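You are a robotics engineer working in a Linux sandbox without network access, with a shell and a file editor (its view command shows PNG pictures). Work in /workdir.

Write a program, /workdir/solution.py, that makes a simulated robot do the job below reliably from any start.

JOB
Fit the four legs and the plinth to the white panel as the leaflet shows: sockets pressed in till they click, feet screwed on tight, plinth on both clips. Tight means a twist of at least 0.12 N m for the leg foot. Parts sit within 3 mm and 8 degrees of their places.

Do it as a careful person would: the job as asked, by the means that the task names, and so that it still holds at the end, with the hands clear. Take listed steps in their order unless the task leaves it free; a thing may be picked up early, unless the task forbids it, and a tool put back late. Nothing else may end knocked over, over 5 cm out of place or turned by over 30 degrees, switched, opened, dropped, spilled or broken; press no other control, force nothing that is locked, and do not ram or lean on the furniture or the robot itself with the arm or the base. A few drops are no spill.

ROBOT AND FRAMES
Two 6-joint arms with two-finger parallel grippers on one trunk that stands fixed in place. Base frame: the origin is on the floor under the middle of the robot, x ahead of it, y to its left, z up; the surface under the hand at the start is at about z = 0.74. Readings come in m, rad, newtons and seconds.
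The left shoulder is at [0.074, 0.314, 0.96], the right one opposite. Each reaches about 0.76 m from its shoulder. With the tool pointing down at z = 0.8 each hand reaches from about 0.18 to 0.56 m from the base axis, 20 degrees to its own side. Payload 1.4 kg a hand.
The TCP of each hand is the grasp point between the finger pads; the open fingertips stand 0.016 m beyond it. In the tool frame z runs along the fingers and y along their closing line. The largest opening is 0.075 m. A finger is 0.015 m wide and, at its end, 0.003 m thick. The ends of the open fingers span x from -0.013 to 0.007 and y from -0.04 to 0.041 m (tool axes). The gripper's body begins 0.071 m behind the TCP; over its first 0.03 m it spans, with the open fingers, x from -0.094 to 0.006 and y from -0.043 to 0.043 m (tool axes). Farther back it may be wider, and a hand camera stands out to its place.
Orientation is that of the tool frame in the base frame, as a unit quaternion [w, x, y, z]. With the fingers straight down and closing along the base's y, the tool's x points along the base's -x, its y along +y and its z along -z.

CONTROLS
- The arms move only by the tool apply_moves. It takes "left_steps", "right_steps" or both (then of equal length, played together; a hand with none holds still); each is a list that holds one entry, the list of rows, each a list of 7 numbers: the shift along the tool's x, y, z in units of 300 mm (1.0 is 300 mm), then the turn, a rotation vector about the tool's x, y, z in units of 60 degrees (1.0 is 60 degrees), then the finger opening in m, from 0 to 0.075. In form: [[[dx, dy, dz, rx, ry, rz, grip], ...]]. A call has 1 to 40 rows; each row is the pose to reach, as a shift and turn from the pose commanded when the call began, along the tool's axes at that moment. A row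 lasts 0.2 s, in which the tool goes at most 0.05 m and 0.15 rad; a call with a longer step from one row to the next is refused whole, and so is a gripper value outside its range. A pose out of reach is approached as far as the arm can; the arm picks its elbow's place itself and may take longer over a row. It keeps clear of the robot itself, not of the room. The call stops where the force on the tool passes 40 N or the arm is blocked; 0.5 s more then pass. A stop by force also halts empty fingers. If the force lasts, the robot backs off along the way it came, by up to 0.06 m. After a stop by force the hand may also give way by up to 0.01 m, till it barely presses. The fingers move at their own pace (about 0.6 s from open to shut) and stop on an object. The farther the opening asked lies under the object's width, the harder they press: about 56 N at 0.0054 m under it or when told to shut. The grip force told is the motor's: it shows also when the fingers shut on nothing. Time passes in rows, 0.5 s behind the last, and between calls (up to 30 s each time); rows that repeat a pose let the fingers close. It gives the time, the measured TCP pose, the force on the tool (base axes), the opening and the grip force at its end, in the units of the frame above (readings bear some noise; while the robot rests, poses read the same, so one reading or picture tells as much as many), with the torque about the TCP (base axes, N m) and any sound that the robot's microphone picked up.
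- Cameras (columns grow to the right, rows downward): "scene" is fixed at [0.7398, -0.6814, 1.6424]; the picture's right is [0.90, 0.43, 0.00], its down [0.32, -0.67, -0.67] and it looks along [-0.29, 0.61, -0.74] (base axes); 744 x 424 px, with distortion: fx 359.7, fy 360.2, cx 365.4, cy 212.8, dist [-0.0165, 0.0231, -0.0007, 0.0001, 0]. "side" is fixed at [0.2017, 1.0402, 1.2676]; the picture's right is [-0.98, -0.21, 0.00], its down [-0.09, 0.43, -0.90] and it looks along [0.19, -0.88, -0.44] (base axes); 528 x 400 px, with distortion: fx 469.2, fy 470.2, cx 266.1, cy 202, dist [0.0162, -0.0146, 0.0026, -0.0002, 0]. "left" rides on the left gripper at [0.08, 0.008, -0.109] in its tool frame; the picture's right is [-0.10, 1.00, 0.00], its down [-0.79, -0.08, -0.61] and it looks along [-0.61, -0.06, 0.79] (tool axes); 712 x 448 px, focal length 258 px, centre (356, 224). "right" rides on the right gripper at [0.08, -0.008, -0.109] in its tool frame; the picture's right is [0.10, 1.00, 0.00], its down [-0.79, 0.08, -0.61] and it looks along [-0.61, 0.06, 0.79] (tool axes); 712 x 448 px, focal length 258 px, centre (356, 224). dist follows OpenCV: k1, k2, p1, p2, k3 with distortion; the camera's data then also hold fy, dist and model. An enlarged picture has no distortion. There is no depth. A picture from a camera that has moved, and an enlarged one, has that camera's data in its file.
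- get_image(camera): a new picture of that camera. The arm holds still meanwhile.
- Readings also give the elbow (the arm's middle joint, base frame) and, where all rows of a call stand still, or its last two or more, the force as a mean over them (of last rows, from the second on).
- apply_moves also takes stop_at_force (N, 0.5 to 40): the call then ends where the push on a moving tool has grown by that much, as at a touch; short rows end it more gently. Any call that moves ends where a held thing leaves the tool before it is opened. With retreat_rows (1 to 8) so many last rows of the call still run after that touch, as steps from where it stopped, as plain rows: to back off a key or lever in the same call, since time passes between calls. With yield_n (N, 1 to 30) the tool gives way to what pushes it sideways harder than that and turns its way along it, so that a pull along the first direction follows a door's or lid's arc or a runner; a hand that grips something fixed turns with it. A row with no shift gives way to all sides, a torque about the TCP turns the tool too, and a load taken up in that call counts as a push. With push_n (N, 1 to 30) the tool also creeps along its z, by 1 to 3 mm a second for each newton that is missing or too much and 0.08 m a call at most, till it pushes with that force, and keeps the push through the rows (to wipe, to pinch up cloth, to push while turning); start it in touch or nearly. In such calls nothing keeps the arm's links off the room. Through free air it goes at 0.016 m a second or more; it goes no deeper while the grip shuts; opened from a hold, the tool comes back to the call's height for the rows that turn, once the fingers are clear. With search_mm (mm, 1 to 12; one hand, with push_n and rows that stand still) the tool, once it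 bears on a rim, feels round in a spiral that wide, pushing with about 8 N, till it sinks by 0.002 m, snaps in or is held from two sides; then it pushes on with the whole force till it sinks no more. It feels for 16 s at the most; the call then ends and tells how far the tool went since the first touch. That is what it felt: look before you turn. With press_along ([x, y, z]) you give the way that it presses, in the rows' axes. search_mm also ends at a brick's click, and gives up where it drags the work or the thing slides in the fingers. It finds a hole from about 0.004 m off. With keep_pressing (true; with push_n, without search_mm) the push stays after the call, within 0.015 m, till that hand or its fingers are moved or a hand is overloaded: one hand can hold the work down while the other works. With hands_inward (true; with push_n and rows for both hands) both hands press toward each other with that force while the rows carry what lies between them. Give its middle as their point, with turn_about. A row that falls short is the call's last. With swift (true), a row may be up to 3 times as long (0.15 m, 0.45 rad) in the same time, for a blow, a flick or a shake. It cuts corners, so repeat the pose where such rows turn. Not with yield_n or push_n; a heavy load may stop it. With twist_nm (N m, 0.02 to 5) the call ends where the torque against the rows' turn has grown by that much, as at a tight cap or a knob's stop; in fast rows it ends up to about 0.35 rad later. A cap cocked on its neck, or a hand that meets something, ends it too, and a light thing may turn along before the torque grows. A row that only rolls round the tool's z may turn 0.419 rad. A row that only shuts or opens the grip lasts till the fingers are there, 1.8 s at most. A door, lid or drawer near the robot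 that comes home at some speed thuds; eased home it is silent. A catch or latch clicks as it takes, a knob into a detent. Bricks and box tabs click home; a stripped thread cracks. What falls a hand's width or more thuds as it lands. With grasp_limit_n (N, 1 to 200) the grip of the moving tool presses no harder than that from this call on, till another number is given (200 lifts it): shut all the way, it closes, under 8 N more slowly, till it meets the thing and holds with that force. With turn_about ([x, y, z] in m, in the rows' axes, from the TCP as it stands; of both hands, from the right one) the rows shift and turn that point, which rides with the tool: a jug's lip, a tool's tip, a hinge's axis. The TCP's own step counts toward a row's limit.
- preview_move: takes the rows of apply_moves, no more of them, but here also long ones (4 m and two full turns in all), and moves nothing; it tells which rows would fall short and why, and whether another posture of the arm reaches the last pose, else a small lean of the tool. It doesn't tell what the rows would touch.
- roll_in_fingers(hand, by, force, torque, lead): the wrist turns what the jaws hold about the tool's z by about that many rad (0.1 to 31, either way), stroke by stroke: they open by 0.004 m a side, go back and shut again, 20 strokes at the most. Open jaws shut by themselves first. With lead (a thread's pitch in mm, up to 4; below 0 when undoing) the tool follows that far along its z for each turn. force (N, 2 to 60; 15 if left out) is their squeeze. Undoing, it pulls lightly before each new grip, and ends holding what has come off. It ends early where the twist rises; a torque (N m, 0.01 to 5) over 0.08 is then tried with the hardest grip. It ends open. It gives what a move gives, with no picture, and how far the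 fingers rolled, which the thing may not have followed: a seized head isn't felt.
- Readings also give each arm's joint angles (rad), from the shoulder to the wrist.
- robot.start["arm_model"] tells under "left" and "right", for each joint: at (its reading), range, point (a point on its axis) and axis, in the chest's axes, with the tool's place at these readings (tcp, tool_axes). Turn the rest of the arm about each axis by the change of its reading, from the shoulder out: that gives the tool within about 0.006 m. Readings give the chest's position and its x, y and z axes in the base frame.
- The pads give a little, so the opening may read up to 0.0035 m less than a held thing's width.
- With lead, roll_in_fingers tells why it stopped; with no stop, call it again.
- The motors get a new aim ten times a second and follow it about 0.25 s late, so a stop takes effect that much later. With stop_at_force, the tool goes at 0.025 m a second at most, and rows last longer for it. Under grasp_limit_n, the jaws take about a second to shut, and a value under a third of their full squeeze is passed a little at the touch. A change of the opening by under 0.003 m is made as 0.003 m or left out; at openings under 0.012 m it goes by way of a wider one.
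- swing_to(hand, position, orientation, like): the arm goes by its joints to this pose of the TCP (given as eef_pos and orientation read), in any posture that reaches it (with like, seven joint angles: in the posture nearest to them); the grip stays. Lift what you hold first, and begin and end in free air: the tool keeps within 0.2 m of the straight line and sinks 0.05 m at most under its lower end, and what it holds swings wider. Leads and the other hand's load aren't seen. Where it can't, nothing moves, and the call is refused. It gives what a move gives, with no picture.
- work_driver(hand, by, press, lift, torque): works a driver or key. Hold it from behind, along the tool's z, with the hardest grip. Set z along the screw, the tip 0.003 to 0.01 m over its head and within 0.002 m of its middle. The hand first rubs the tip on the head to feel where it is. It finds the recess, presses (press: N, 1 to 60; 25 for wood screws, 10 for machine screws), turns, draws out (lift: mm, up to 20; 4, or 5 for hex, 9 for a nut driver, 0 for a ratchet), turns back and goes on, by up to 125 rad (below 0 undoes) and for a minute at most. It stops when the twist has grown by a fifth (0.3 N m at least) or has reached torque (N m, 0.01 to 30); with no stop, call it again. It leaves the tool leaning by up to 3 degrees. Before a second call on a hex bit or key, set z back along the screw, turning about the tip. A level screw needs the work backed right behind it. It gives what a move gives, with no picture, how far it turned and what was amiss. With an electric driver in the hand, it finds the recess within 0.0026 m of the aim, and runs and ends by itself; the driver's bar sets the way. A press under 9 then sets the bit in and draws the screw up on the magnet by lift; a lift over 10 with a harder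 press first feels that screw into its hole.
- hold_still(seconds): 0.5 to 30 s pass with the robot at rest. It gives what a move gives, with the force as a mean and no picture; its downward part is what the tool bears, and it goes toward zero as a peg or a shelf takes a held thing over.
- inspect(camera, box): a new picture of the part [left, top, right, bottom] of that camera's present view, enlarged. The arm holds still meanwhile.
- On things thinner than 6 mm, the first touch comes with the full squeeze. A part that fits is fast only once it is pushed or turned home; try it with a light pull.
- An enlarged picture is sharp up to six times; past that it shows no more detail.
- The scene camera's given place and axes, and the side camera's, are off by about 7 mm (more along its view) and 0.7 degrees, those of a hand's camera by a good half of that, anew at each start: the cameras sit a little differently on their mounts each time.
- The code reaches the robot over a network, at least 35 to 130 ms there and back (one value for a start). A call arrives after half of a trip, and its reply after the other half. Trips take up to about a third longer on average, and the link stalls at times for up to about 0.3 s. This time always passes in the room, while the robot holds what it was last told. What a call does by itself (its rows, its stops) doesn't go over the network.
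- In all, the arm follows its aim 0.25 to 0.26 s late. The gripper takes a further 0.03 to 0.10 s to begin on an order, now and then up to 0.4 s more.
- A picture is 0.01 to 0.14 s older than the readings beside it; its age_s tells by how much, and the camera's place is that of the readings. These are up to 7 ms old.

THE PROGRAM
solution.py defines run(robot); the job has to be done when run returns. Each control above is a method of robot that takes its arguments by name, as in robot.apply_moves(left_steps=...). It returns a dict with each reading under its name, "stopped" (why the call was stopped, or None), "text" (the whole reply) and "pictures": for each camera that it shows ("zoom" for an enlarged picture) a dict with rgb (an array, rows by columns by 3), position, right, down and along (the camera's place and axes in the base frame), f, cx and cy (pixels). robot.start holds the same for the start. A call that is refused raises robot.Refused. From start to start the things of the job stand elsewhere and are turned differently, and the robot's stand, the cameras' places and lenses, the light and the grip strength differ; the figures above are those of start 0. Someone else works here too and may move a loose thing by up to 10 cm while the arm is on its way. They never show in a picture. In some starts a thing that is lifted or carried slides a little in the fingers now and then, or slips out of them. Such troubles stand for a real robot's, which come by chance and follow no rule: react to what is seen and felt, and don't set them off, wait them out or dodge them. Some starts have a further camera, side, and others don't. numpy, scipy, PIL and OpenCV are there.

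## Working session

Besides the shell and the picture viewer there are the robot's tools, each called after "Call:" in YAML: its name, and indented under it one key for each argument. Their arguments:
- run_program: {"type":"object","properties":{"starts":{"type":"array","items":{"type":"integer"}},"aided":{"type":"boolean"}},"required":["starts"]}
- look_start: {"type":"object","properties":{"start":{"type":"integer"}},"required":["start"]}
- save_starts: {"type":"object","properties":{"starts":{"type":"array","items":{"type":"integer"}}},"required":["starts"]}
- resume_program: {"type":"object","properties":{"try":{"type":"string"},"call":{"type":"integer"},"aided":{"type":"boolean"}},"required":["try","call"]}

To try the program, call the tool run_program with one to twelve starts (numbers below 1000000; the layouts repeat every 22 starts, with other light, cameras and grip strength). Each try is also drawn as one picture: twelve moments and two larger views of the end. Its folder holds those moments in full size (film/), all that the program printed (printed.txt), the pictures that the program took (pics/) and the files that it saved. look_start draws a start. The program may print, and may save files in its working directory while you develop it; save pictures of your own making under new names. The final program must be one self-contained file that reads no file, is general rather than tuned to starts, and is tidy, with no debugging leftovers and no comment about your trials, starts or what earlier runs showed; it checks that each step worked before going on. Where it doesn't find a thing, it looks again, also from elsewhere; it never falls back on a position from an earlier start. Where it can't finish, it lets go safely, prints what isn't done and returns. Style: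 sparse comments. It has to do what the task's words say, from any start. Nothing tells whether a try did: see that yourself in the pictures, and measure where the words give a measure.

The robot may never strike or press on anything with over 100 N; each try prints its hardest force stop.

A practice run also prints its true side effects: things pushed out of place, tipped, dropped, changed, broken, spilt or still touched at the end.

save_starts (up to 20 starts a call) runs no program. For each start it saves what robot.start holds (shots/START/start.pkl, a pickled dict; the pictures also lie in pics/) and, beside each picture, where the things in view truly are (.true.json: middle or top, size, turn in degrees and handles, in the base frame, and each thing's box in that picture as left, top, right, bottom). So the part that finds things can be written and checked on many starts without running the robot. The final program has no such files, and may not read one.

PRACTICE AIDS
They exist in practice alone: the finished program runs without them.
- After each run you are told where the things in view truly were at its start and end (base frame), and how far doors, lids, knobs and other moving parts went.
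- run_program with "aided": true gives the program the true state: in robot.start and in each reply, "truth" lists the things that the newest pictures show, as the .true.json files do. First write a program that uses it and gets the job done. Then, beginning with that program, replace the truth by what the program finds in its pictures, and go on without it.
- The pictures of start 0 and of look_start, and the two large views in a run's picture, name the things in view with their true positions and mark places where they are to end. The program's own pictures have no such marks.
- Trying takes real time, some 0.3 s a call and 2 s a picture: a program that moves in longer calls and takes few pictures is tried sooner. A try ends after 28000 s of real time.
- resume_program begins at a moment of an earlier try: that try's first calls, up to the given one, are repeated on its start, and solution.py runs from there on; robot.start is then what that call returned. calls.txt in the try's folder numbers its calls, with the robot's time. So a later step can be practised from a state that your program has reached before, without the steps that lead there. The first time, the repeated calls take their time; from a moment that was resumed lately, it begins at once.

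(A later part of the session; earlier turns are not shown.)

```bash
cd /workdir/dev; cat p5_room.py p6_find.py
```

```text
# ---------------------------------------------------------------- keeping clear

FIXTURES = [Body("robot", pose(), [box((-100, 145), (-410, 410), (700, 895))]),
            *(Body("robot", pose(), [Round(880, 1030, 62, BLACK, at=(60, y))]) for y in (300, -300)),
            Body("leaflet", pose(), [Block([(x, y, z) for y in (-900, 900) for x, z in
                                            ((745, 740), (860, 990), (950, 1500), (1100, 740))], WHITE)])]
UNSEEN = Body("unseen", pose(), [box((200, 800), (-750, 750), (740, 900))])
HAND_POINTS = np.vstack([solid.skin(16 * MM) for solid in HOUSING + CAMERA_ARM])
FINGER_POINTS = np.vstack([solid.skin(9 * MM) for solid in fingers(0.002)[::2]])


def arm_cloud(arm, q, width):
    """Points and their radii that cover the hand and the links behind it, for joint angles q (n, 6)."""
    T = arm.truly(q)
    _, places, axes = chain(arm.base + arm.errors[18:21], q + arm.errors[:6])
    hand = np.vstack([FINGER_POINTS, HAND_POINTS]) @ T[:, :3, :3].transpose(0, 2, 1) + T[:, None, :3, 3]
    hand[:, :len(FINGER_POINTS)] += np.sign(FINGER_POINTS[:, 1:2]) * (T[:, :3, 1] * np.c_[width / 2 - MM])[:, None]
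    motor = places[:, 4] + 0.045 * axes[:, 4]
    links = [places[:, 4], motor, (motor + places[:, 3]) / 2]
    links += [places[:, 3] + t * (places[:, 2] - places[:, 3]) for t in (0, 0.15, 0.3, 0.5, 0.75, 1)]
    radii = np.r_[np.zeros(hand.shape[1]), np.full(len(links), 0.042)]
    return np.concatenate([hand, np.stack(links, 1)], 1), radii


def clearance(points, radii, bodies, enough=0.04, table=True):
    """For each set of points (n, m, 3), the least distance to the table and the bodies."""
    radii, flat = np.broadcast_to(radii, points.shape[:2]).ravel(), points.reshape(-1, 3)
    columns, least = flat.T.copy(), np.minimum(flat[:, 2] - TABLE * table - radii, enough)
    for body in bodies:
        corners = apply(body.T, body.points)
        low, high = corners.min(0) - enough, corners.max(0) + enough
        near = np.flatnonzero((columns[1] + radii > low[1]) & (columns[1] - radii < high[1]))
        for k in (2, 0):
            near = near[(columns[k, near] + radii[near] > low[k]) & (columns[k, near] - radii[near] < high[k])]
        if len(near):
            least[near] = np.minimum(least[near], body.distance(flat[near]) - radii[near])
    return least.reshape(points.shape[:2]).min(1)


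def carried(arm, q, part, hold):
    T = arm.truly(q) @ hold
    return part.points @ T[:, :3, :3].transpose(0, 2, 1) + T[:, None, :3, 3]


def as_obstacle(arm):
    points, radii = arm_cloud(arm, arm.q[None], arm.width)
    balls = [Body("arm", pose(p), [Round(-40, 40, 42, BLACK)]) for p in points[0][radii > 0]]
    return balls + [Body("arm", arm.T, fingers(arm.width) + HOUSING + CAMERA_ARM)]


def route(arm, goal, bodies, start=None):
    """A way to the joint angles that keeps clear of the bodies, rising from the shoulder where need be."""
    start = arm.q if start is None else start

    def room(q):
        free = clearance(*arm_cloud(arm, q, arm.width), bodies)
        if arm.held:
            free = np.minimum(free, clearance(carried(arm, q, arm.held, arm.hold), 0.0, bodies))
        return free

    def raised(q, by):
        return np.maximum(q - by * np.array([0, 1, -0.25 * (by > 0.5), 0, 0, 0]), np.minimum(LOW, q))

    ends = np.array([start, goal])
    tight, spots = room(ends), arm.truly(ends)[:, :3, 3]
    best = -np.inf, None
    for up, down in sorted(itertools.product((0, 0.12, 0.25, 0.45, 0.7), repeat=2), key=sum):
        path = [start, raised(start, up), raised(goal, down), goal]
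        q = np.vstack([np.linspace(a, b, int(abs(b - a).max() / 0.05) + 2) for a, b in zip(path, path[1:])])
        away = norm(arm.truly(q)[:, None, :3, 3] - spots)
        wanted = np.minimum(0.03, (np.minimum(tight, 0.03) - 0.003 + 0.15 * away).min(1))
        spare = (room(q) - wanted).min()
        if spare > best[0]:
            best = spare, path[1:]
        if spare >= 0:
            break
    if best[0] < -0.015:
        raise Trouble(f"the {arm.side} arm finds no free way")
    return best[1]


def viewpoint(arm, target, heading, tilt, distance, aside=0.0):
    """Joint angles from which the camera sees the target, clear of the fingers."""
    R = pointing(heading, tilt)
    ray = arm.mount[:3, :3] @ unit(np.array([aside, -0.42, 1]))
    return arm.joints(pose(target - R @ (arm.mount[:3, 3] + ray * distance), R))


def bearing(arm, point):
    return np.arctan2(point[1] - arm.base[1], point[0] - arm.base[0])


def lookout(arm, target, aside, tilt, distance, bodies):
    """The viewpoint nearest to the one asked for that the arm can take with room to spare."""
    for more, farther in sorted(itertools.product(range(0, 50, 5), (0, 0.03, 0.06, 0.1, -0.04)),
                                key=lambda change: change[0] + 400 * abs(change[1])):
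        q = viewpoint(arm, target, bearing(arm, target) + aside * DEG, (tilt + more) * DEG, distance + farther)
        if slack(q) > 0.06 and clearance(*arm_cloud(arm, q[None], arm.width), bodies)[0] > 0.025:
            return q
    return None


# ---------------------------------------------------------------- finding things

PANEL_TOP = TABLE + 0.018


def square_grid(x, y):
    return np.stack(np.meshgrid(x, y, [0.0], indexing="ij"), -1)[:, :, 0]


def table_grid(pitch):
    return square_grid(np.arange(0.13, 0.82, pitch), np.arange(-0.78, 0.78, pitch))


def best_match(grid, layers, shapes, half, yaws):
    """Scores and yaws of the best match at each grid point; shapes(x, y) gives one kernel for each layer."""
    pitch = grid[1, 0, 0] - grid[0, 0, 0]
    u = square_grid(*[np.arange(-int(half / pitch), int(half / pitch) + 1) * pitch] * 2)
    scores = np.array([sum(cv2.filter2D(layer.astype(np.float32), -1, kernel * 1.0, borderType=cv2.BORDER_CONSTANT)
                           for layer, kernel in zip(layers, shapes(*np.moveaxis(u @ turn(Z * yaw), -1, 0)[:2])))
                       for yaw in yaws])
    return scores.max(0), np.asarray(yaws)[scores.argmax(0)]


def peaks(score, least, apart, most):
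    tops = np.argwhere((score == ndimage.maximum_filter(score, 2 * apart + 1)) & (score > least))
    return sorted(map(tuple, tops), key=lambda at: -score[at])[:most]


def share(mask):
    return mask / mask.sum()


def spot_panel(view):
    """The panel's rough pose: a white rectangle with a blue stripe."""
    grid = table_grid(0.005) + Z * PANEL_TOP
    rgb, ok = view.from_above(view.rgb, grid).astype(float), view.from_above(view.uncovered(), grid) > 0
    white = (rgb.min(2) > 0.72 * np.percentile(rgb.min(2)[ok], 98)) & ok
    blue = (rgb[..., 2] > 1.25 * rgb[..., 0] + 5) & ok

    def shapes(x, y):
        out = np.maximum(abs(x) - 0.135, abs(y) - 0.15)
        return np.where(out < 0, 1, -1 * (out < 0.04)), 20 * ((abs(x - 0.128) < 0.006) & (abs(y) < 0.15))

    layers = np.where(white, 1.0, -0.5) * ok, cv2.GaussianBlur(blue * 1.0, (0, 0), 3)
    score, yaw = best_match(grid, layers, shapes, 0.24, np.arange(-30, 31, 3) * DEG)
    at = np.unravel_index(score.argmax(), score.shape)
    return pose(grid[at], turn(Z * yaw[at]))


def sight_panel(arm, view, guess, rough):
    """Adds the panel, as this view shows it, to the arm's sightings."""
    seen = Body("panel", guess)
    reaches = ((30, 25, 18, 12) if rough else ()) + (12, 8, 5, 3, 2, 1.5)
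    found, count, information = refine(seen, [view], [25, 25, 25, 5, 5, 5], reaches=reaches, step=7 * MM)
    if found < 0.55 or count < 45:
        return False
    lever = np.eye(6)
    lever[:3, 3:] = np.cross(seen.T[:3, 3] - view.eye, np.eye(3))
    spread = np.linalg.inv(information + np.eye(6)) + lever @ np.diag(np.repeat([4e-4, 8e-4], 3) ** 2) @ lever.T
    arm.sightings.append((view.q, view.way, inv(view.T) @ seen.T, np.linalg.cholesky(np.linalg.inv(spread)).T))
    return True


BARE, DARK, LEAFY = 1, 2, 3


def tones(view):
    """The picture against the bare table's colour: lightness, greyness, and a class for each pixel."""
    grid = square_grid(np.arange(0.27, 0.7, 0.01), np.arange(-0.6, 0.6, 0.01)) + Z * TABLE
    table = np.log(view.from_above(view.rgb * view.uncovered()[..., None], grid).reshape(-1, 3) + 8.0)
    wood = table[(table[:, 0] - table[:, 2] > 0.27) & (table[:, 0] - table[:, 1] < 0.33)]
    wood = np.median(wood, 0) if len(wood) > 20 else np.log(WOOD * 0.8)
    r, g, b = np.moveaxis(np.log(view.rgb + np.float32(8)) - np.float32(wood), -1, 0)
    kind = np.where((g < -1.0) | (b - r > 0.28) & (g < 0.05), DARK, BARE)
    kind[(g - r > 0.12) & (2 * g - r - b > 0.02) & (g > -1.2)] = LEAFY
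    return np.clip(np.stack([128 + 100 * g, 128 + 100 * (b - r), kind * view.uncovered()], -1), 0, 255).astype(np.uint8)


class Survey:
    """What a set of views shows on the table."""

    def __init__(self, views):
        self.views, self.tones = views, [tones(view) for view in views]

    def hide(self, bodies):
        for view, image in zip(self.views, self.tones):
            image[..., 2] *= view.uncovered(bodies)

    def gather(self, grid):
        return np.moveaxis([view.from_above(image, grid) for view, image in zip(self.views, self.tones)], -1, 0)

    def filled(self, grid, kind):
        """In what share of the views the points are of this class."""
        classes = self.gather(grid)[2]
        return (classes == kind).sum(0) / np.maximum((classes > 0).sum(0), 2.3)

    def surface(self, grid):
        """Mean lightness and greyness at the points, from the views in which no part hides them."""
        light, grey, classes = self.gather(grid)
        bare = classes == BARE
        return [((layer - np.float32(128)) * bare).sum(0) / (bare.sum(0) + 0.3) / 100 for layer in (light, grey)]

    def classes_at(self, points):
        found = []
        for view, image in zip(self.views, self.tones):
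            pixels, depth = view.project(points)
            ok = view.inside(pixels) & (depth > 0.03)
            u, v = np.where(ok[:, None], pixels + 0.5, 0).astype(int).T
            found.append(image[v, u, 2] * ok)
        return np.array(found)

    def best_for(self, body):
        """The numbers of the views that show the body best."""
        shown = (self.classes_at(apply(body.T, body.points[::max(1, len(body.points) // 24)])) > 0).mean(1)
        worth = shown ** 3 / norm(body.middle - [view.eye for view in self.views])
        return [i for i in np.argsort(-worth)[:4] if worth[i] > 0.3]

    def fitted(self, body, others, doubt, reaches=(8, 5, 3, 1.5)):
        """Fits the body to the views that show it best; gives the share of its edges that were found."""
        views = [self.views[i] for i in self.best_for(body)]
        near = [other for other in others if norm(other.middle - body.middle) < 0.2 + other.radius]
        found, count, _ = refine(body, views, doubt, near, reaches, 1.0, 4 * MM)
        return found if count > 30 and len(views) > 1 else 0.0

    def blocks(self):
        grid = table_grid(0.004)
        light, grey = self.surface(grid + Z * (TABLE + 0.02))

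        def shapes(x, y):
            out = np.maximum(abs(x), abs(y)) - 0.075
            return [share(out < 0) - share((out > 0) & (out < 0.016))]

        warm = np.clip(0.5 * light - grey, 0, 0.25) * (grey < 0.1)
        score, yaw = best_match(grid, [warm], shapes, 0.13, np.arange(-45, 45, 3) * DEG)
        tops = sorted(peaks(score, 0.08, 35, 2), key=lambda at: at[1])
        return [Body(kind, pose(grid[at] + Z * TABLE, turn(Z * yaw[at])))
                for kind, at in zip(("high block", "block"), tops)]

    def plinth(self, others):
        grid = table_grid(0.004)

        def shapes(x, y):
            out = np.maximum(abs(x) - 0.008, abs(y) - 0.15)
            return [share(out < 0) - 0.5 * share((out > 0.004) & (out < 0.025))]

        top = self.filled(grid + Z * (TABLE + 0.151), LEAFY) ** 2
        score, yaw = best_match(grid, [top], shapes, 0.18, np.arange(0, 180, 3) * DEG)
        for at in peaks(score, 0.2, 30, 2):
            sides = []
            for flip in (0, np.pi):
                T = pose(grid[at] + Z * (TABLE + 0.008), turn(Z * (yaw[at] + flip))) @ pose(-8 * MM * X)
                body = Body("plinth", T)
                found = self.fitted(body, others, [15, 15, 6, 2, 2, 5], (15, 12, 8, 5, 3, 1.5))
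                rails = apply(body.T, [(-7 * MM, y * MM, SLOT_HEIGHT * MM) for y in (-110, -90, 90, 110)])
                facing = [(view.eye - body.middle) @ body.T[:3, 0] < -0.1 for view in self.views]
                classes = self.classes_at(rails)[facing]
                sides.append(((classes == DARK).sum() / ((classes > 0).sum() + 4), found, body))
            _, found, body = max(sides, key=lambda side: side[0])
            if found > 0.3:
                return body
        return None

    def clips(self, others):
        grid, candidates = table_grid(0.002), []

        def shapes(x, y):
            r, tab = np.hypot(x, y), (x > 0.02) & (x < 0.035) & (abs(y) < np.where(x > 0.031, 0.009, 0.003))
            return [share((abs(r - 0.0195) < 0.002) | tab) - 0.5 * share((abs(r - 0.0265) < 0.002) & ~tab)
                    - 0.5 * share(abs(r - 0.013) < 0.002)]

        for level in (TABLE, PANEL_TOP + 0.002):
            light, grey = self.surface(grid + Z * (level + CLIP_TOP * MM))
            pale = np.clip(light, -0.3, 0.6) + np.minimum(grey, 0.6 - grey)
            score, yaw = best_match(grid, [pale], shapes, 0.04, np.arange(0, 360, 12) * DEG)
            candidates += [(score[at], pose(grid[at] + Z * level, turn(Z * yaw[at])))
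                           for at in peaks(score, 0.08, 12, 6)]
        fits = []
        for _, T in sorted(candidates, key=lambda c: -c[0])[:8]:
            body = Body("clip", T)
            fits.append((self.fitted(body, others, [5, 5, 3, 3, 3, 12], (4, 3, 2, 1.5)), body))
        return fits

    def dark_guesses(self):
        """Resting poses that fill the space which is dark in all views, likeliest first."""
        pitch = 0.006
        grid, guesses = table_grid(pitch), []
        hull = [self.filled(grid + Z * (TABLE + z), DARK) ** 3 for z in np.arange(0.003, 0.165, pitch)]
        hull = np.pad(np.float32(hull), ((0, 4), (16, 16), (16, 16)))
        for kind in ("socket", "tube", "foot"):
            poses = resting_poses(kind)
            scores = np.zeros((len(poses), *grid.shape[:2]), np.float32)
            for T, score in zip(poses, scores):
                for points, sign in zip(inside_and_outside(kind), (1, -1)):
                    cells = np.round(apply(T, points) / pitch - [-16, -16, 0.5]).astype(int)
                    cells = cells[cells[:, 2] >= 0]
                    score += sign / len(cells) * sum(hull[k, i:i + len(score), j:j + score.shape[1]]
                                                     for i, j, k in cells)
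            for i, j in peaks(scores.max(0), 0.22, 5, 14):
                near = np.s_[max(i - 2, 0):i + 3, max(j - 2, 0):j + 3]
                for T, score in zip(poses, scores):
                    weight = np.exp(40 * score[near])[..., None]
                    at = (grid[near] * weight).sum((0, 1)) / weight.sum() + Z * TABLE
                    if score[near].max() > 0.6 * scores[:, i, j].max():
                        guesses.append((score[near].max() + 0.2 * (lean(T) < 0.1), kind, nudged(T, at)))
        return [guess[1:] for guess in sorted(guesses, key=lambda guess: -guess[0])]

    def dark_parts(self, others):
        fits = []
        for kind, T in self.dark_guesses():
            body = Body(kind, T)
            tried = [found for found, old in fits if norm(old.middle - body.middle) < 0.025]
            taken = any(found > 0.68 and old.distance(body.middle) < 0.015 for found, old in fits)
            if not taken and len(tried) < 50 and len(fits) < 400:
                fits.append((self.fitted(body, others, [8, 8, 4, 12, 12, 12]), body))
        return fits

    def overlap(self, body, ground):
        """The dark and the bare area that the body covers in a mean view, in square metres."""
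        sunk = any(under.distance(apply(body.T, 8 * MM * Z)) < 0 for under in ground)
        body = Body(body.kind, body.T, body.solids[sunk:])
        areas, seen = np.zeros(4), 0.01
        for i in self.best_for(body):
            view = self.views[i]
            inner = cv2.erode(view.covered([body]), np.ones((3, 3), np.uint8))
            counts, depth = np.bincount(self.tones[i][..., 2][inner > 0], minlength=4), view.project(body.middle)[1]
            areas += counts * (depth / view.f) ** 2 * depth / norm(body.middle - view.eye)
            seen += counts[1:].sum() / max(counts.sum(), 1)
        return areas[DARK] / seen, areas[BARE] / seen

    def parts(self, ground, fixed):
        """The loose parts on the table or the ground bodies, apart from the fixed ones."""
        self.hide(fixed)
        parts, ranked = [], []
        for found, body in self.dark_parts(ground + fixed):
            if found > 0.4:
                dark, bare = self.overlap(body, ground)
                ranked.append((max(dark - bare, 0) * found ** 2, body, dark > 2.3 * bare))
        ranked += [(found * 1e-7, body, found > 0.5) for found, body in self.clips(ground + fixed)]
        for _, body, likely in sorted(ranked, key=lambda entry: -entry[0]):
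            points = apply(body.T, inside_and_outside(body.kind)[0])
            if likely and all((other.distance(points) < 0).mean() < 0.1 for other in fixed + parts):
                body.found = self.fitted(body, ground + fixed + parts, [4, 4, 4, 6, 6, 6], (3, 1.5))
                body.pure = self.overlap(body, ground)
                if body.found > 0.4:
                    parts.append(body)
        return parts


RESTING_LEANS = {"socket": (0, 27, 103, 180), "tube": (0, 90), "foot": (0, 61, 90, 180), "clip": (0,)}


def resting(kind, tilt, heading):
    """The pose of a part that rests on the plane z = 0, with its middle over the origin."""
    body = Body(kind, pose(R=turn(Z * heading) @ turn(Y * tilt)))
    return nudged(body.T, -np.r_[body.middle[:2], apply(body.T, body.points)[:, 2].min()])


@functools.cache
def resting_poses(kind):
    poses = []
    for tilt in RESTING_LEANS[kind]:
        levels = (0, 0.007, 0.018) if tilt == 0 else (0, 0.018) if tilt > 20 else (0,)
        for level, heading in itertools.product(levels, range(0, 360, 30 if tilt % 180 else 360)):
            poses.append(nudged(resting(kind, tilt * DEG, heading * DEG), Z * level))
    return poses


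@functools.cache
def inside_and_outside(kind):
    body = Body(kind, pose())
    points = np.random.default_rng(0).uniform(body.points.min(0) - 0.014, body.points.max(0) + 0.014, (3000, 3))
    distance = body.distance(points)
    return points[distance < -MM][:60], points[(distance > 0.006) & (distance < 0.014)][:80]
```

```bash
cd /workdir/dev; cat p7_grasp.py p8_job.py p9_steps.py
```

```text
# ---------------------------------------------------------------- choosing grasps

# Width between the fingers, height of the pinch on the part, and how far beyond the TCP the pinch lies (mm).
GRIPS = {"socket": (43, 30, 5), "tube": (34, 100, 0), "foot": (51, 38, 3), "clip": (42, 13, 9), "plinth": (16, 120, 0)}
FLAT = ("panel", "block", "high block", "robot")
AJAR = 0.018


@functools.cache
def grasps(kind):
    """Tool poses in the part's frame, and widths. The poses in one row hold the part alike."""
    width, height, beyond = GRIPS[kind]

    def row(tilt, headings, x=0.0, width=width):
        return np.array([pose(np.array([x, 0, height]) * MM, pointing(heading * DEG, tilt * DEG))
                         @ pose(np.array([2, 0, -beyond]) * MM) for heading in headings]), width * MM

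    if kind == "clip":
        rows = [row(tilt, [heading], *((6.75, 55.5) if abs(heading) == 90 else ()))
                for tilt in (-25, 0, 20, 35, 42, 50) for heading in range(-180, 180, 15)]
        rows += [(pose(CLIP_TOP * MM * Z, turn(X * np.pi)) @ tools, width) for tools, width in rows]
    elif kind == "plinth":
        rows = [row(tilt, [heading], 8) for tilt in range(-40, 60, 10) for heading in (-90, 90)]
    else:
        rows = [row(tilt, range(0, 360, 10)) for tilt in [*range(-180, 180, 10), 15, 25, 35, 45, 55]]
    points = np.vstack([solid.skin(4 * MM) for solid in SHAPES[kind]])
    rows = [(tools, width) for tools, width in rows
            if Body("hand", tools[0], fingers(width + 2 * MM) + HOUSING + CAMERA_ARM).distance(points).min() > 0]
    return tuple(np.array(v) for v in zip(*rows))


def backed(T, back, up=0.0):
    """Tool poses drawn back along the fingers and raised."""
    T = T.copy()
    T[..., :3, 3] += up * Z - back * T[..., :3, 2]
    return T


def ratings(arm, tools, widths, bodies, rises):
    """How well the arm can come to each tool pose with open fingers, and rise from it; -inf where it can't."""
    stations = [tools, backed(tools, 0.03), backed(tools, 0.03, 0.05)] + [backed(tools, 0, up) for up in rises]
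    q = arm.joints(np.array(stations))
    spare = slack(q).min(0)
    rating = np.full(spare.shape, -np.inf)
    able = (spare > 0.03) & (tools[..., 2, 2] < -0.3)
    if able.any():
        q = q[:, able]
        cloud = arm_cloud(arm, q.reshape(-1, 6), np.tile(widths[able.nonzero()[0]] + AJAR, len(q)))
        flat, loose = (clearance(*cloud, [body for body in bodies if (body.kind in FLAT) == low], enough, low)
                       .reshape(len(q), -1).min(0) for low, enough in ((True, 0.005), (False, 0.013)))
        ease = np.minimum(spare[able] / 0.25, 1) - np.arccos(-tools[able][:, 2, 2]) - abs(q[0, :, 4:]) @ [0.6, 0.15]
        rating[able] = np.where((flat > MM) & (loose > 2 * MM), 150 * loose + 100 * flat + ease, -np.inf)
    return rating


# ---------------------------------------------------------------- the job

PANEL_VIEWS = [(0, 18, 0.46), (45, 18, 0.4), (35, 40, 0.4), (0, 45, 0.47), (-35, 40, 0.4), (-50, 18, 0.4),
               (-80, 18, 0.36), (0, 10, 0.34), (80, 18, 0.36)]
TABLE_VIEWS = [(0.56, 0.1, 0), (0.34, 0.2, -20), (0.58, 0.28, 25), (0.3, 0.36, 0), (0.58, 0.42, -25),
               (0.3, 0.54, 20), (0.5, 0.56, 25), (0.42, 0.64, -20)]


LYING = {"socket": 103, "tube": 90, "foot": 61}


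class Bench:
    """What is known of the table, and the ways to move over it."""

    def __init__(self, robot):
        self.arms = [Arm(robot, "left"), Arm(robot, "right")]
        self.panel = None
        self.things = [UNSEEN]

    def other(self, arm):
        return self.arms[arm is self.arms[0]]

    def bodies(self, *but):
        return [body for body in self.things if body not in but]

    def around(self, arm, *but):
        return self.bodies(arm.held, *but) + FIXTURES + as_obstacle(self.other(arm))

    def travel(self, arm, q, grip=None):
        arm.follow(route(arm, q, self.around(arm)), 0.7 if arm.held else 1.0, grip)

    def park(self, arm):
        q = np.array([arm.sign * 0.75, -0.45, 0.25, -0.45, 0, 0])
        if abs(arm.q - q).max() > 0.1:
            self.travel(arm, q)

    def view(self, arm, target, aside, tilt, distance):
        q = lookout(arm, target, aside, tilt, distance, self.around(arm))
        if q is None:
            return None
        self.travel(arm, q)
        return arm.look()

    def calibrate(self, arm):
        views, movable = [], self.panel is None
        for aside, tilt, distance in PANEL_VIEWS * 2:
            target = np.array([0.44, 0, PANEL_TOP]) if self.panel is None else self.panel.T[:3, 3]
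            view = self.view(arm, target, aside, tilt, distance)
            if view is None:
                continue
            known = len(arm.sightings)
            if not (known and sight_panel(arm, view, self.panel.T, known < 4)
                    or sight_panel(arm, view, spot_panel(view), True)):
                continue
            if self.panel is None:
                found = view.T @ arm.sightings[0][2]
                self.panel = Body("panel", pose([*found[:2, 3], PANEL_TOP], turn(Z * turn_of(found)[2])))
            arm.calibrate(self.panel, movable)
            views.append(view)
            if len(views) == len(PANEL_VIEWS):
                break
        if len(views) < 5:
            raise Trouble("the panel is not to be seen")
        return views

    def survey(self, arm):
        views = [self.view(arm, np.array([x, arm.sign * y, TABLE]), arm.sign * aside, 10, 0.42)
                 for x, y, aside in TABLE_VIEWS]
        return [view for view in views if view]

    def near(self, body):
        return [other for other in self.bodies(body) if other.kind != "rest"
                and norm(other.middle - body.middle) < other.radius + 0.2]

    def loose(self, kind):
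        return [body for body in self.things if body.kind == kind and not body.fitted]

    def close_up(self, arm, *bodies):
        points = np.vstack([apply(body.T, body.points) for body in bodies])
        return arm.look(np.vstack([points + 0.012 * way for way in (X, -X, Y, -Y)]))

    def shift_panel(self, T):
        """Takes note that the panel, with all that is fitted to it, lies at T."""
        change = pose([*T[:2, 3], PANEL_TOP], turn(Z * turn_of(T)[2])) @ inv(self.panel.T)
        for body in self.things:
            if body.fitted or body is self.panel:
                body.T = change @ body.T

    # Planning.

    def options(self, kind, T, rises, *but):
        """Ratings by arm, grasp and heading for a part at T."""
        tools, widths = grasps(kind)
        return np.array([ratings(arm, T @ tools, widths, self.bodies(*but) + FIXTURES, rises) for arm in self.arms])

    def spots(self, part):
        """A few free places to set the part down: between the arms, and near to each."""
        local = square_grid(np.arange(-0.155, 0.16, 0.02), np.arange(-0.54, 0.55, 0.02)).reshape(-1, 3)
        need = 0.035 if lean(part.T) < 0.8 else part.radius + 0.01
        out = (abs(local[:, :2]) - [0.135, 0.15]).max(1)
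        holes = norm(local[:, None, :2] - np.array(HOLES) * MM).min(1)
        points = apply(self.panel.T, local - np.outer(out > 0, Z) * (PANEL_TOP - TABLE))
        room = np.min([body.distance(points + 0.01 * Z) for body in self.bodies(part, self.panel)], 0)
        free = (abs(out) > need - 0.008) & (local[:, 0] - need > -0.195) & (holes > 0.035) & (room > need + 0.012)
        points, cramped = points[free], np.maximum(0.1 - room[free], 0)
        reach = np.array([norm((points - arm.base)[:, :2]) for arm in self.arms])
        chosen = []
        for cost, most in ((reach.max(0), 5), (abs(reach[0] - 0.37), 2), (abs(reach[1] - 0.37), 2)):
            cost = cost + 1.5 * cramped + 0.1 * norm(points - part.middle)
            for _ in range(most):
                apart = np.all([norm(points - spot) > 0.05 for spot in chosen + [Z * 9]], 0)
                if apart.any():
                    chosen.append(points[apart][cost[apart].argmin()])
        return chosen

    def stopovers(self, part):
        """Poses in which the part can be left to be gripped anew."""
        poses = [resting(part.kind, 0, heading * DEG) for heading in range(0, 360, 30 if part.kind == "clip" else 360)]
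        if lean(part.T) > 0.8 and part.kind != "clip":
            poses += [resting(part.kind, LYING[part.kind] * DEG, heading * DEG) for heading in range(0, 360, 45)]
        return [nudged(T, spot) for spot in self.spots(part) for T in poses]

    def plan(self, kind, end):
        """The part to take, the arm, the grasp, and where to set it down first (None if nowhere)."""
        parts = self.loose(kind)
        starts = [self.options(kind, part.T, (0.035,), part) for part in parts]
        best = (-np.inf,)

        def consider(part, start, target, value, stop):
            nonlocal best
            both = np.minimum(start.max(2), target) + 0.1 * (start.max(2) + target)
            side, k = np.unravel_index(both.argmax(), both.shape)
            if value(both.max()) > best[0]:
                best = value(both.max()), part, self.arms[side], k, start[side, k].argmax(), stop

        for part, start in zip(parts, starts):
            consider(part, start, end, lambda first: first, None)
        if best[0] < 2.3:
            part, start = max(zip(parts, starts), key=lambda pair: pair[1].max() - lean(pair[0].T))
            stops = self.stopovers(part)
            mids = np.array([self.options(kind, T, (0.035,), part).max(2) for T in stops])
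            last = np.minimum(mids, end).max((1, 2))
            onward = np.maximum(last, [np.minimum(np.minimum(mids, mid).max((1, 2)), last).max() - 1 for mid in mids])
            for T, mid, rest in zip(stops, mids, onward):
                consider(part, start, mid, lambda first: min(first, 1.2 * rest) + 0.1 * first - 1.5, T)
        if not np.isfinite(best[0]):
            raise Trouble(f"no {kind} can be brought to its place")
        _, part, arm, k, heading, stop = best
        log("plan", kind, "value %.2f" % best[0], arm.side, part.middle, "lean %.0f" % (lean(part.T) / DEG),
            "tilt %.0f" % (np.arccos(-grasps(kind)[0][k, 0, 2, 2]) / DEG), None if stop is None else stop[:3, 3])
        return part, arm, grasps(kind)[0][k, heading], grasps(kind)[1][k], stop

    def turned(self, arm, T, rises, span=0):
        """The pose T of the held part, turned about its own axis to suit the arm if it is round."""
        if arm.held.kind in ("clip", "plinth"):
            return T
        poses = np.array([T @ pose(R=turn(Z * heading * DEG)) for heading in range(0, 360, 10)])
        rating = ratings(arm, poses[None] @ inv(arm.hold), np.array([arm.width]), self.bodies(arm.held) + FIXTURES, rises)
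        rating = ndimage.minimum_filter1d(rating[0], 2 * span + 1, mode="wrap")
        if not np.isfinite(rating.max()):
            raise Trouble(f"the {arm.held.kind} can't be brought there as it is held")
        return poses[rating.argmax()]

    # Taking and setting down.

    def relook(self, arm, part):
        seen = Body(part.kind, part.T)
        view = self.close_up(arm, part)
        found, count, _ = refine(seen, [view], hinged(seen, pose(seen.middle), [4, 4, 2, 4, 4, 5]),
                                 self.near(part), (7, 5, 3, 1.5, 1))
        log("relook", part.kind, "%.2f" % found, count, (gap(part.T, seen.T) * 1e3).round(1))
        show(view, [seen], self.near(part), "relook")
        if found < 0.4 or count < 25:
            raise Lost(f"the {part.kind} is not where it was")
        part.T = seen.T

    def take(self, arm, part, tool, width):
        """Takes hold of the part with the tool at this pose in the part's frame."""
        self.travel(arm, arm.joints(backed(part.T @ tool, 0.03, 0.05)), width + AJAR)
        self.relook(arm, part)
        arm.glide(backed(part.T @ tool, 0.03), 0.5)
        arm.glide(part.T @ tool, 0.25)
        miss = gap(part.T @ tool, arm.T)
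        arm.work_fingers(0.0)
        log("grasp miss", (miss * 1e3).round(1), "width", arm.width, width)
        if not -0.005 < arm.width - width < 0.003:
            raise Lost(f"the fingers missed the {part.kind}")
        arm.held, arm.hold, arm.span = part, inv(tool), width

    def check_hold(self, arm, view):
        """Measures how the part lies in the fingers."""
        part = arm.held
        part.T = arm.T @ arm.hold
        found, count, _ = refine(part, [view], hinged(part, arm.T, [4, 1.5, 4, 2, 5, 2]), self.near(part),
                                 (6, 4, 2, 1, 0.6, 0.5), step=1.5 * MM)
        log("hold", "%.2f" % found, count, (gap(arm.hold, inv(arm.T) @ part.T) * 1e3).round(1))
        arm.hold = inv(arm.T) @ part.T

    def let_go(self, arm):
        part, arm.held = arm.held, None
        part.T = arm.T @ arm.hold
        arm.work_fingers(arm.span + AJAR)
        arm.glide(backed(arm.T, 0.03), 0.3)
        arm.glide(backed(arm.T, 0, 0.05), 0.5)

    def set_down(self, arm, T):
        part, T = arm.held, self.turned(arm, T, (0.035,))
        self.travel(arm, arm.joints(nudged(T, 0.035 * Z) @ inv(arm.hold)))
        view = self.close_up(arm, Body(part.kind, arm.T @ arm.hold))
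        self.check_hold(arm, view)
        show(view, [part], self.near(part), "down")
        arm.glide(nudged(T, 0.006 * Z) @ inv(arm.hold), 0.3)
        arm.lower(T[2, 3] - 0.003)
        log("set down", (arm.tip - T[:3, 3]) * 1e3)
        self.let_go(arm)

    def fetch(self, kind, end):
        """Gets a part of this kind into a hand that can bring it to its place, by way of stopovers if need be."""
        for _ in range(5):
            part, arm, tool, width, stop = self.plan(kind, end)
            self.park(self.other(arm))
            self.take(arm, part, tool, width)
            arm.glide(nudged(arm.T, 0.035 * Z), 0.2)
            if stop is None:
                return arm
            self.set_down(arm, stop)
            self.relook(arm, part)
        raise Trouble(f"the {kind} can't be gripped as it has to be")


# ---------------------------------------------------------------- the steps

SOCKET_LOW = -9.5
TUBE_LOW = SOCKET_LOW + SOCKET_FLOOR
# For each part: what it goes onto, its height over the panel when home, how far it slides there (mm).
SEATS = {"socket": ("panel", SOCKET_LOW, -SOCKET_LOW),
         "tube": ("socket", TUBE_LOW, SOCKET_TOP - SOCKET_FLOOR),
         "clip": ("tube", SOCKET_LOW + SOCKET_TOP, TUBE_TOP + SOCKET_FLOOR - SOCKET_TOP),
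         "foot": ("tube", TUBE_LOW + TUBE_TOP - STEM, STEM)}
HOVER = 0.05


class Job(Bench):
    """The steps of the leaflet."""

    def __init__(self, robot):
        super().__init__(robot)
        self.legs = {hole: {} for hole in HOLES}

    def home(self, kind, hole):
        return self.panel.T @ pose(np.r_[hole, SEATS[kind][1]] * MM)

    def sight_seat(self, arm, kind, hole):
        """Measures the held part and the place where it has to enter; gives that place."""
        under, _, slide = SEATS[kind]
        support = self.panel if under == "panel" else self.legs[hole][under]
        local = np.r_[hole, 0] * MM if under == "panel" else support.points[:, 2].max() * Z
        seen, mouth = Body(under, support.T), support.T @ pose(local)
        arm.held.T = arm.T @ arm.hold
        view = self.close_up(arm, arm.held, Body("mouth", mouth, [Round(-30, 0, 25, BLACK)]))
        self.check_hold(arm, view)
        if under == "panel":
            show(view, [arm.held], [support], "hold")
            view = arm.look()
        view.hidden.append(arm.held)
        spreads = {"panel": [4, 4, 1, 0.3, 0.3, 1], "socket": [4, 4, 1, 0.5, 0.5, 1], "tube": [5, 5, 1, 2, 2, 1]}[under]
        others = [body for body in self.near(support) if body is not arm.held]
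        found, count, _ = refine(seen, [view], hinged(seen, mouth, spreads), others, (8, 5, 3, 1.5, 1, 0.7), step=2 * MM)
        log("seat", under, "%.2f" % found, count, (gap(mouth, seen.T @ pose(local)) * 1e3).round(1))
        view.hidden.pop()
        show(view, [seen, arm.held], others, "seat")
        if found < 0.4 or count < 25:
            raise Trouble(f"the place for the {kind} is not to be seen")
        if under == "panel":
            self.shift_panel(seen.T)
        else:
            support.T = seen.T
        return apply(seen.T, local)

    def enter(self, arm, mouth, R, slant):
        """Gets the held part's end into the mouth. With a slant, its low edge dips in and is drawn to the far wall."""
        out = unit((mouth - arm.base) * [1, 1, 0])
        aside, slanted = np.cross(Z, out), turn(np.cross(Z, out) * slant) @ R
        for along, across in ((0, 0), (-1, 0), (0, 1), (0, -1), (1, 0), (-1.5, 1.5), (-1.5, -1.5), (1.5, 1.5), (1.5, -1.5)):
            target, arc = mouth + 1.5 * MM * ((along - 1.3 * (slant > 0)) * out + across * aside), arm.rates()[:, 1]
            arm.glide(pose(target + 0.006 * arc / arc[2], slanted) @ inv(arm.hold), 0.2)
            arm.trim(target)
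            arm.lower(mouth[2] - 0.006)
            log("  poke", ((arm.tip - mouth) * 1e3).round(1))
            for drag in (0.7, 1.5, 2.5) if slant else (0, 0):
                if arm.tip[2] < mouth[2] - 0.0035:
                    return
                arm.bear(pose(arm.tip - 0.002 * Z, slanted), drag * out - 3 * Z)
                log("  drag", ((arm.tip - mouth) * 1e3).round(1), arm.force)
            if arm.tip[2] < mouth[2] - 0.0035:
                return
            arm.bear(pose(arm.tip, slanted), 0 * Z)
            arm.glide(nudged(arm.T, 0.01 * Z), 0.2)
        raise Trouble(f"the {arm.held.kind} doesn't go in")

    def insert(self, kind, hole, span=0):
        """Fetches a part and slides it into or onto its seat as far as it goes freely."""
        slide = SEATS[kind][2] * MM
        rises = (slide / 2, slide + 0.01, slide + HOVER)
        end = self.options(kind, self.home(kind, hole), rises)
        arm = self.fetch(kind, ndimage.minimum_filter1d(end, 2 * span + 1, mode="wrap").max(2))
        home = self.turned(arm, self.home(kind, hole), rises, span)
        self.travel(arm, arm.joints(nudged(home, (slide + HOVER) * Z) @ inv(arm.hold)))
        mouth, R = self.sight_seat(arm, kind, hole), home[:3, :3]
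        arm.glide(pose(mouth + 0.014 * Z, R) @ inv(arm.hold), 0.3)
        if kind != "foot":
            mouth = self.sight_seat(arm, kind, hole)
        self.enter(arm, mouth, R, 8 * DEG * (kind == "socket"))
        return arm, pose([*arm.tip[:2], mouth[2] - slide], R)

    def finish(self, arm, hole):
        part = arm.held
        arm.bear(arm.T @ arm.hold, 0 * Z)
        self.let_go(arm)
        part.T, part.fitted = self.home(part.kind, hole), True
        self.legs[hole][part.kind] = part
        seen, view = Body(part.kind, part.T), self.close_up(arm, part)
        found, count, _ = refine(seen, [view], hinged(seen, pose(seen.middle), [4, 4, 2, 2, 2, 4]), self.near(part), (6, 4, 2, 1, 0.7))
        log("check", part.kind, "%.2f" % found, count, (gap(part.T, seen.T) * 1e3).round(1))
        show(view, [seen], self.near(part), "check")

    def fit_socket(self, hole):
        arm, home = self.insert("socket", hole)
        for force in (4, 9, 14, 18, 22, 26, 30, 34, 38):
            arm.bear(pose([*home[:2, 3], arm.tip[2] - MM], home[:3, :3]), -force * Z)
            log("  press", force, ((arm.tip - home[:3, 3]) * 1e3).round(1), arm.force)
            if arm.heard("snap"):
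                break
        else:
            raise Trouble("the socket didn't click")
        arm.bear(home, -2 * Z)
        self.finish(arm, hole)

    def fit_tube(self, hole):
        arm, home = self.insert("tube", hole)
        arm.glide(home @ inv(arm.hold), 0.2)
        for force in (4, 10, 16):
            log("  press", ((arm.tip - home[:3, 3]) * 1e3).round(1), arm.force)
            arm.bear(pose([*home[:2, 3], arm.tip[2] - MM], home[:3, :3]), -force * Z)
        log("  press", ((arm.tip - home[:3, 3]) * 1e3).round(1), arm.force)
        arm.bear(home, -2 * Z)
        self.finish(arm, hole)

    def fit_clip(self, hole):
        arm, home = self.insert("clip", hole)
        arm.glide(nudged(home, 0.004 * Z) @ inv(arm.hold), 0.25)
        log("  slid", ((arm.tip - home[:3, 3]) * 1e3).round(1), arm.force)
        arm.lower(home[2, 3] - 0.002)
        log("  down", ((arm.tip - home[:3, 3]) * 1e3).round(1), arm.force)
        self.finish(arm, hole)
```

```bash
cd /workdir/dev; cat h.py e6.py; cat ../runs/024_start6/log.txt | head -220
```

```text
import pickle,time,sys,traceback
np.set_printoptions(precision=4,suppress=True,linewidth=190)
LOG=open('log.txt','w')
def log(*a): print(*a,file=LOG,flush=True)
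KNOWN=('clock','left_','right_','chest','left joints','right joints')
class Logged:
    def __init__(s,r): s.r=r;s.start=r.start;s.Refused=r.Refused;s.n=0;s.truth=r.start.get('truth')
    def __getattr__(s,name):
        def f(**kw):
            s.n+=1
            try: rep=getattr(s.r,name)(**kw)
            except s.r.Refused as e: log('  #%d'%s.n,name,'REFUSED',e);raise
            if 'truth' in rep: s.truth=rep['truth']
            if 'clock' in rep:
                extra=[l for l in rep['text'].split('\n') if l and not l.startswith(KNOWN) and not l.startswith('truth')]
                opt={k:v for k,v in kw.items() if not k.endswith('_steps') and k not in('position','orientation')}
                if extra or opt: log('  #%d'%s.n,'t%.0f'%rep['clock'],name,opt or '',' | '.join(extra))
            return rep
        return f
class _P(pickle.Pickler):
    def persistent_id(s,o):
        if isinstance(o,Logged): return ('robot',)
        if isinstance(o,type) and globals().get(o.__name__) is o and o.__name__ in ('Arm','Bench','Job','Body','Round','Block','View','Part','Grasp'): return ('class',o.__name__)
        if o is UNSEEN: return ('class','UNSEEN')
class _U(pickle.Unpickler):
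    def persistent_load(s,i): return s.robot if i[0]=='robot' else globals()[i[1]]
def checkpoint(B,robot,tag='',extra=None):
    with open('state_%d.pkl'%robot.n,'wb') as f: _P(f).dump((B,extra))
    log('== checkpoint',robot.n,tag)
def restore(robot,run,n):
    with open('/workdir/runs/%s/state_%d.pkl'%(run,n),'rb') as f:
        u=_U(f);u.robot=robot;robot.n=n;return u.load()
def packed(v): return dict(rgb=v.rgb,f=v.f,cx=v.centre[0]+PIXEL_ORIGIN,cy=v.centre[1]+PIXEL_ORIGIN,T=v.T,hidden=[(b.T) for b in v.hidden],width=v.width)
_n=[0]
def show(view,bodies,others=(),tag=''):
    im=np.clip(255*(view.rgb[:,:,::-1]/255.)**(1/1.4),0,255).astype('uint8').copy()
    for b in bodies:
        for u in expected_edges(b,view,[o for o in list(bodies)+list(others) if o is not b],2*MM,False)[1]: cv2.circle(im,tuple(np.round(u*16).astype(int)),10,(0,255,0),-1,cv2.LINE_AA,4)
    _n[0]+=1;cv2.imwrite('v%03d_%s.jpg'%(_n[0],tag),im)
def run(robot):
  try: run2(Logged(robot))
  except Exception: print(traceback.format_exc()[-700:]);print(open('log.txt').read()[-500:])
def begin(robot):
    B=Job(robot);V=[]
    B.park(B.arms[1])
    for arm in B.arms:
        views=B.calibrate(arm)+B.survey(arm)
        for v in views: v.T=arm.truly(v.q,v.way)@arm.true_mount();v.hidden=arm.own_bodies(arm.truly(v.q,v.way))
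        V+=views;B.park(arm)
    S=Survey(V);bl=S.blocks();pl=S.plinth([B.panel]);parts=S.parts([B.panel]+bl,[pl])
    B.things=[B.panel,pl,Body('rest',pl.T)]+bl+parts
    log([(p.kind,round(float(p.found),2)) for p in parts])
    checkpoint(B,robot,'surveyed');return B
def run2(robot):
    B=begin(robot)
    for kind in ('socket','tube','clip'):
        for hole in [(65,-100),(65,100),(-95,-100),(-95,100)][:2 if kind=='clip' else 4]:
            log('#####',kind,hole);getattr(B,'fit_'+kind)(hole);checkpoint(B,robot,kind)
  #1 t1 swing_to {'hand': 'right'} 
  #3 t5 swing_to {'hand': 'left'} 
[('tube', 0.84), ('tube', 0.83), ('tube', 0.81), ('tube', 0.87), ('socket', 0.79), ('socket', 0.78), ('socket', 0.74), ('foot', 0.76), ('foot', 0.71), ('socket', 0.66), ('foot', 0.75), ('foot', 0.6), ('clip', 0.99), ('clip', 0.86)]
== checkpoint 73 surveyed
##### socket (65, -100)
plan socket value 3.61 right [0.3324 0.177  0.7664] lean 1 tilt 20 None
relook socket 0.81 181 [  0.4   2.3   2.2  11.  -12.7  -0.3]
grasp miss [ 3.   0.5  1.7  8.5 -5.8  1. ] width 0.0411 0.043000000000000003
hold 0.78 215 [ 4.6 -0.6  1.4  5.2 13.8 -1. ]
seat panel 0.99 278 [ 0.3 -0.9  0.2 -0.7 -0.2 -0.2]
hold 0.80 221 [ 0.   0.  -0.1 -0.1 -1.1  0. ]
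seat panel 0.98 251 [-0.1  0.7 -0.5 -1.3  0.7  1.3]
trim [ 1.3103 -0.5975] 6.496970530174617
trim [-3.9917 -1.9806] 6.534808303589323
trim [-0.2414  0.3811] 6.278928546443852
  poke [-1.3 -1.  -0. ]
  drag [-0.8 -2.6 -0.4] [4.9 2.9 4.8]
  drag [-0.8 -2.9 -1. ] [-7.7 -2.1  5.8]
  drag [ 1.1 -2.1 -1. ] [-1.6 -0.1  6.7]
trim [ 1.2156 -1.1248] 4.05958021261732
trim [ 1.7292 -0.204 ] 3.104203651098758
trim [0.1502 0.4802] 3.2278154386738978
trim [ 0.4784 -0.0665] 3.2982263120121535
  poke [-3.9 -0.9 -0.5]
  drag [-3.4 -1.  -1. ] [4.5 1.  7.3]
  drag [-3.5 -0.7 -1.1] [-3.2 -1.8  7.1]
  drag [-0.4  1.8 -3.9] [-2.7 -2.   4.2]
  press 4 [-0.3  0.1  4.1] [6.2 1.4 2.7]
  press 9 [-1.9 -0.9  0.4] [-5.8 -1.5 10.7]
  press 14 [-3.2 -0.9 -1.8] [ 4.6 -0.2 15.4]
  #107 t151 apply_moves  heard: snap
  press 18 [-5.4 -1.6 -7.6] [ 1.7 -0.6 19.3]
check socket 0.77 173 [-1.   1.4 -0.4 -4.9  7.7  0.1]
== checkpoint 113 socket
##### socket (65, 100)
plan socket value 3.92 left [0.4205 0.1781 0.7662] lean 2 tilt 10 None
relook socket 0.75 160 [ -1.1   0.5   0.5  15.8 -25.3  -0.7]
grasp miss [-1.6  0.4 -1.   5.   3.7  1. ] width 0.0411 0.043000000000000003
hold 0.80 202 [-1.8  0.  -1.3  0.6 -1.6 -0.2]
seat panel 0.85 164 [-0.5 -0.5 -0.3  0.4  0.8 -3.4]
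hold 0.79 201 [ 0.1  0.  -0.1 -0.7  0.2  0.1]
seat panel 0.93 100 [ 0.3 -0.  -0.5  2.   0.8  1.1]
trim [-0.4994 -1.0091] 6.178423624529361
trim [-0.1077 -0.0933] 6.289636443902791
  poke [-2.2  1.1 -0.3]
  drag [ 0.1  0.2 -3.4] [ 7.4 -4.2  1.4]
  drag [ 1.3  1.7 -3.9] [-11.    6.9   4.2]
  press 4 [-0.1  1.2  5.1] [ 9.7 -8.1  3. ]
  press 9 [-2.   0.8  0.9] [-2.9  1.7 10. ]
  press 14 [-2.7 -0.3 -1.5] [ 5.6 -3.4 16.3]
  press 18 [-2.8  0.7 -2.5] [ 1.3 -2.2 20.1]
  #136 t187 apply_moves  heard: snap
  press 22 [-4.4  1.2 -7.1] [-1.5  0.  23.3]
check socket 0.71 156 [ 1.   3.2 -1.3  4.6 12.3  0.3]
== checkpoint 142 socket
##### socket (-95, -100)
plan socket value 3.73 left [0.4199 0.2669 0.7657] lean 1 tilt 15 None
relook socket 0.75 167 [ -1.5   0.    1.6  11.1 -18.3  -0.3]
grasp miss [-1.2  2.2  0.3  3.8  1.8 12.9] width 0.0418 0.043000000000000003
hold 0.80 212 [-0.4 -0.1  0.5  4.3  0.6 -1.2]
seat panel 0.94 176 [-0.4 -0.4  0.  -0.1  0.1  4.3]
hold 0.75 199 [ 0.   0.1 -0.  -1.9 -0.5  0.5]
seat panel 0.99 126 [ 0.3  0.6 -0.  -0.3  0.5 -0.4]
```

View /workdir/start0/pics/000_scene.png

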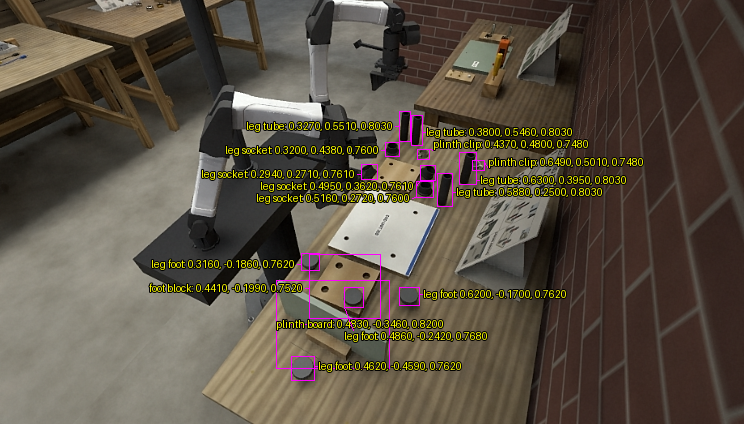

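```bash
cd /workdir; ls runs/024_start6 runs/024_start6/film | head -70; tail -20 runs/024_start3/log.txt; cat runs/024_start6/printed.txt | tail -30
```

```text
runs/024_start6:
calls.txt
film
film.png
log.txt
pics
printed.txt
solution.py
state_113.pkl
state_142.pkl
state_73.pkl
v001_relook.jpg
v002_hold.jpg
v003_seat.jpg
v004_hold.jpg
v005_seat.jpg
v006_check.jpg
v007_relook.jpg
v008_hold.jpg
v009_seat.jpg
v010_hold.jpg
v011_seat.jpg
v012_check.jpg
v013_relook.jpg
v014_hold.jpg
v015_seat.jpg
v016_hold.jpg
v017_seat.jpg

runs/024_start6/film:
00_0s.png
01_15s.png
02_35s.png
03_46s.png
04_58s.png
05_79s.png
06_93s.png
07_129s.png
08_145s.png
09_164s.png
10_195s.png
11_208s.png
  #1 t1 swing_to {'hand': 'right'} 
  #3 t5 swing_to {'hand': 'left'} 
[('tube', 0.88), ('tube', 0.84), ('tube', 0.86), ('socket', 0.83), ('socket', 0.81), ('tube', 0.78), ('foot', 0.79), ('socket', 0.77), ('socket', 0.76), ('foot', 0.73), ('foot', 0.75), ('foot', 0.6), ('clip', 0.99), ('clip', 0.98)]
== checkpoint 74 surveyed
##### socket (65, -100)
plan socket value 3.71 left [0.2926 0.5746 0.7591] lean 0 tilt 20 None
relook socket 0.79 178 [-1.2 -0.7  2.9 10.1  2.  -0.2]
grasp miss [ 1.5  0.6 -0.1  0.2  2.2 -2.1] width 0.0418 0.043000000000000003
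hold 0.70 192 [ 2.2  0.3 -0.9  6.9  1.6 -3.7]
seat panel 1.00 199 [ 1.1  0.   0.6 -0.7 -1.3  0.3]
hold 0.72 196 [ 0.  -0.  -0.1 -0.3 -0.3  0.1]
seat panel 1.00 161 [ 1.  -0.1  0.  -1.1 -0.4 -0.5]
B,robot,kind)
                           ~~~~~~~~~~~~~~~~~~~~~~^^^^^^
  File "solution.py", line 1512, in fit_socket
    arm, home = self.insert("socket", hole)
                ~~~~~~~~~~~^^^^^^^^^^^^^^^^
  File "solution.py", line 1497, in insert
    self.enter(arm, mouth, R, 8 * DEG * (kind == "socket"))
    ~~~~~~~~~~^^^^^^^^^^^^^^^^^^^^^^^^^^^^^^^^^^^^^^^^^^^^^
  File "solution.py", line 1470, in enter
    arm.glide(pose(target + 0.006 * arc / arc[2], slanted) @ inv(arm.hold), 0.2)
    ~~~~~~~~~^^^^^^^^^^^^^^^^^^^^^^^^^^^^^^^^^^^^^^^^^^^^^^^^^^^^^^^^^^^^^^^^^^^
  File "solution.py", line 698, in glide
    raise Trouble("a pose is out of reach")
<run_path>.Trouble: a pose is out of reach

ket 0.71 156 [ 1.   3.2 -1.3  4.6 12.3  0.3]
== checkpoint 142 socket
##### socket (-95, -100)
plan socket value 3.73 left [0.4199 0.2669 0.7657] lean 1 tilt 15 None
relook socket 0.75 167 [ -1.5   0.    1.6  11.1 -18.3  -0.3]
grasp miss [-1.2  2.2  0.3  3.8  1.8 12.9] width 0.0418 0.043000000000000003
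hold 0.80 212 [-0.4 -0.1  0.5  4.3  0.6 -1.2]
seat panel 0.94 176 [-0.4 -0.4  0.  -0.1  0.1  4.3]
hold 0.75 199 [ 0.   0.1 -0.  -1.9 -0.5  0.5]
seat panel 0.99 126 [ 0.3  0.6 -0.  -0.3  0.5 -0.4]
```

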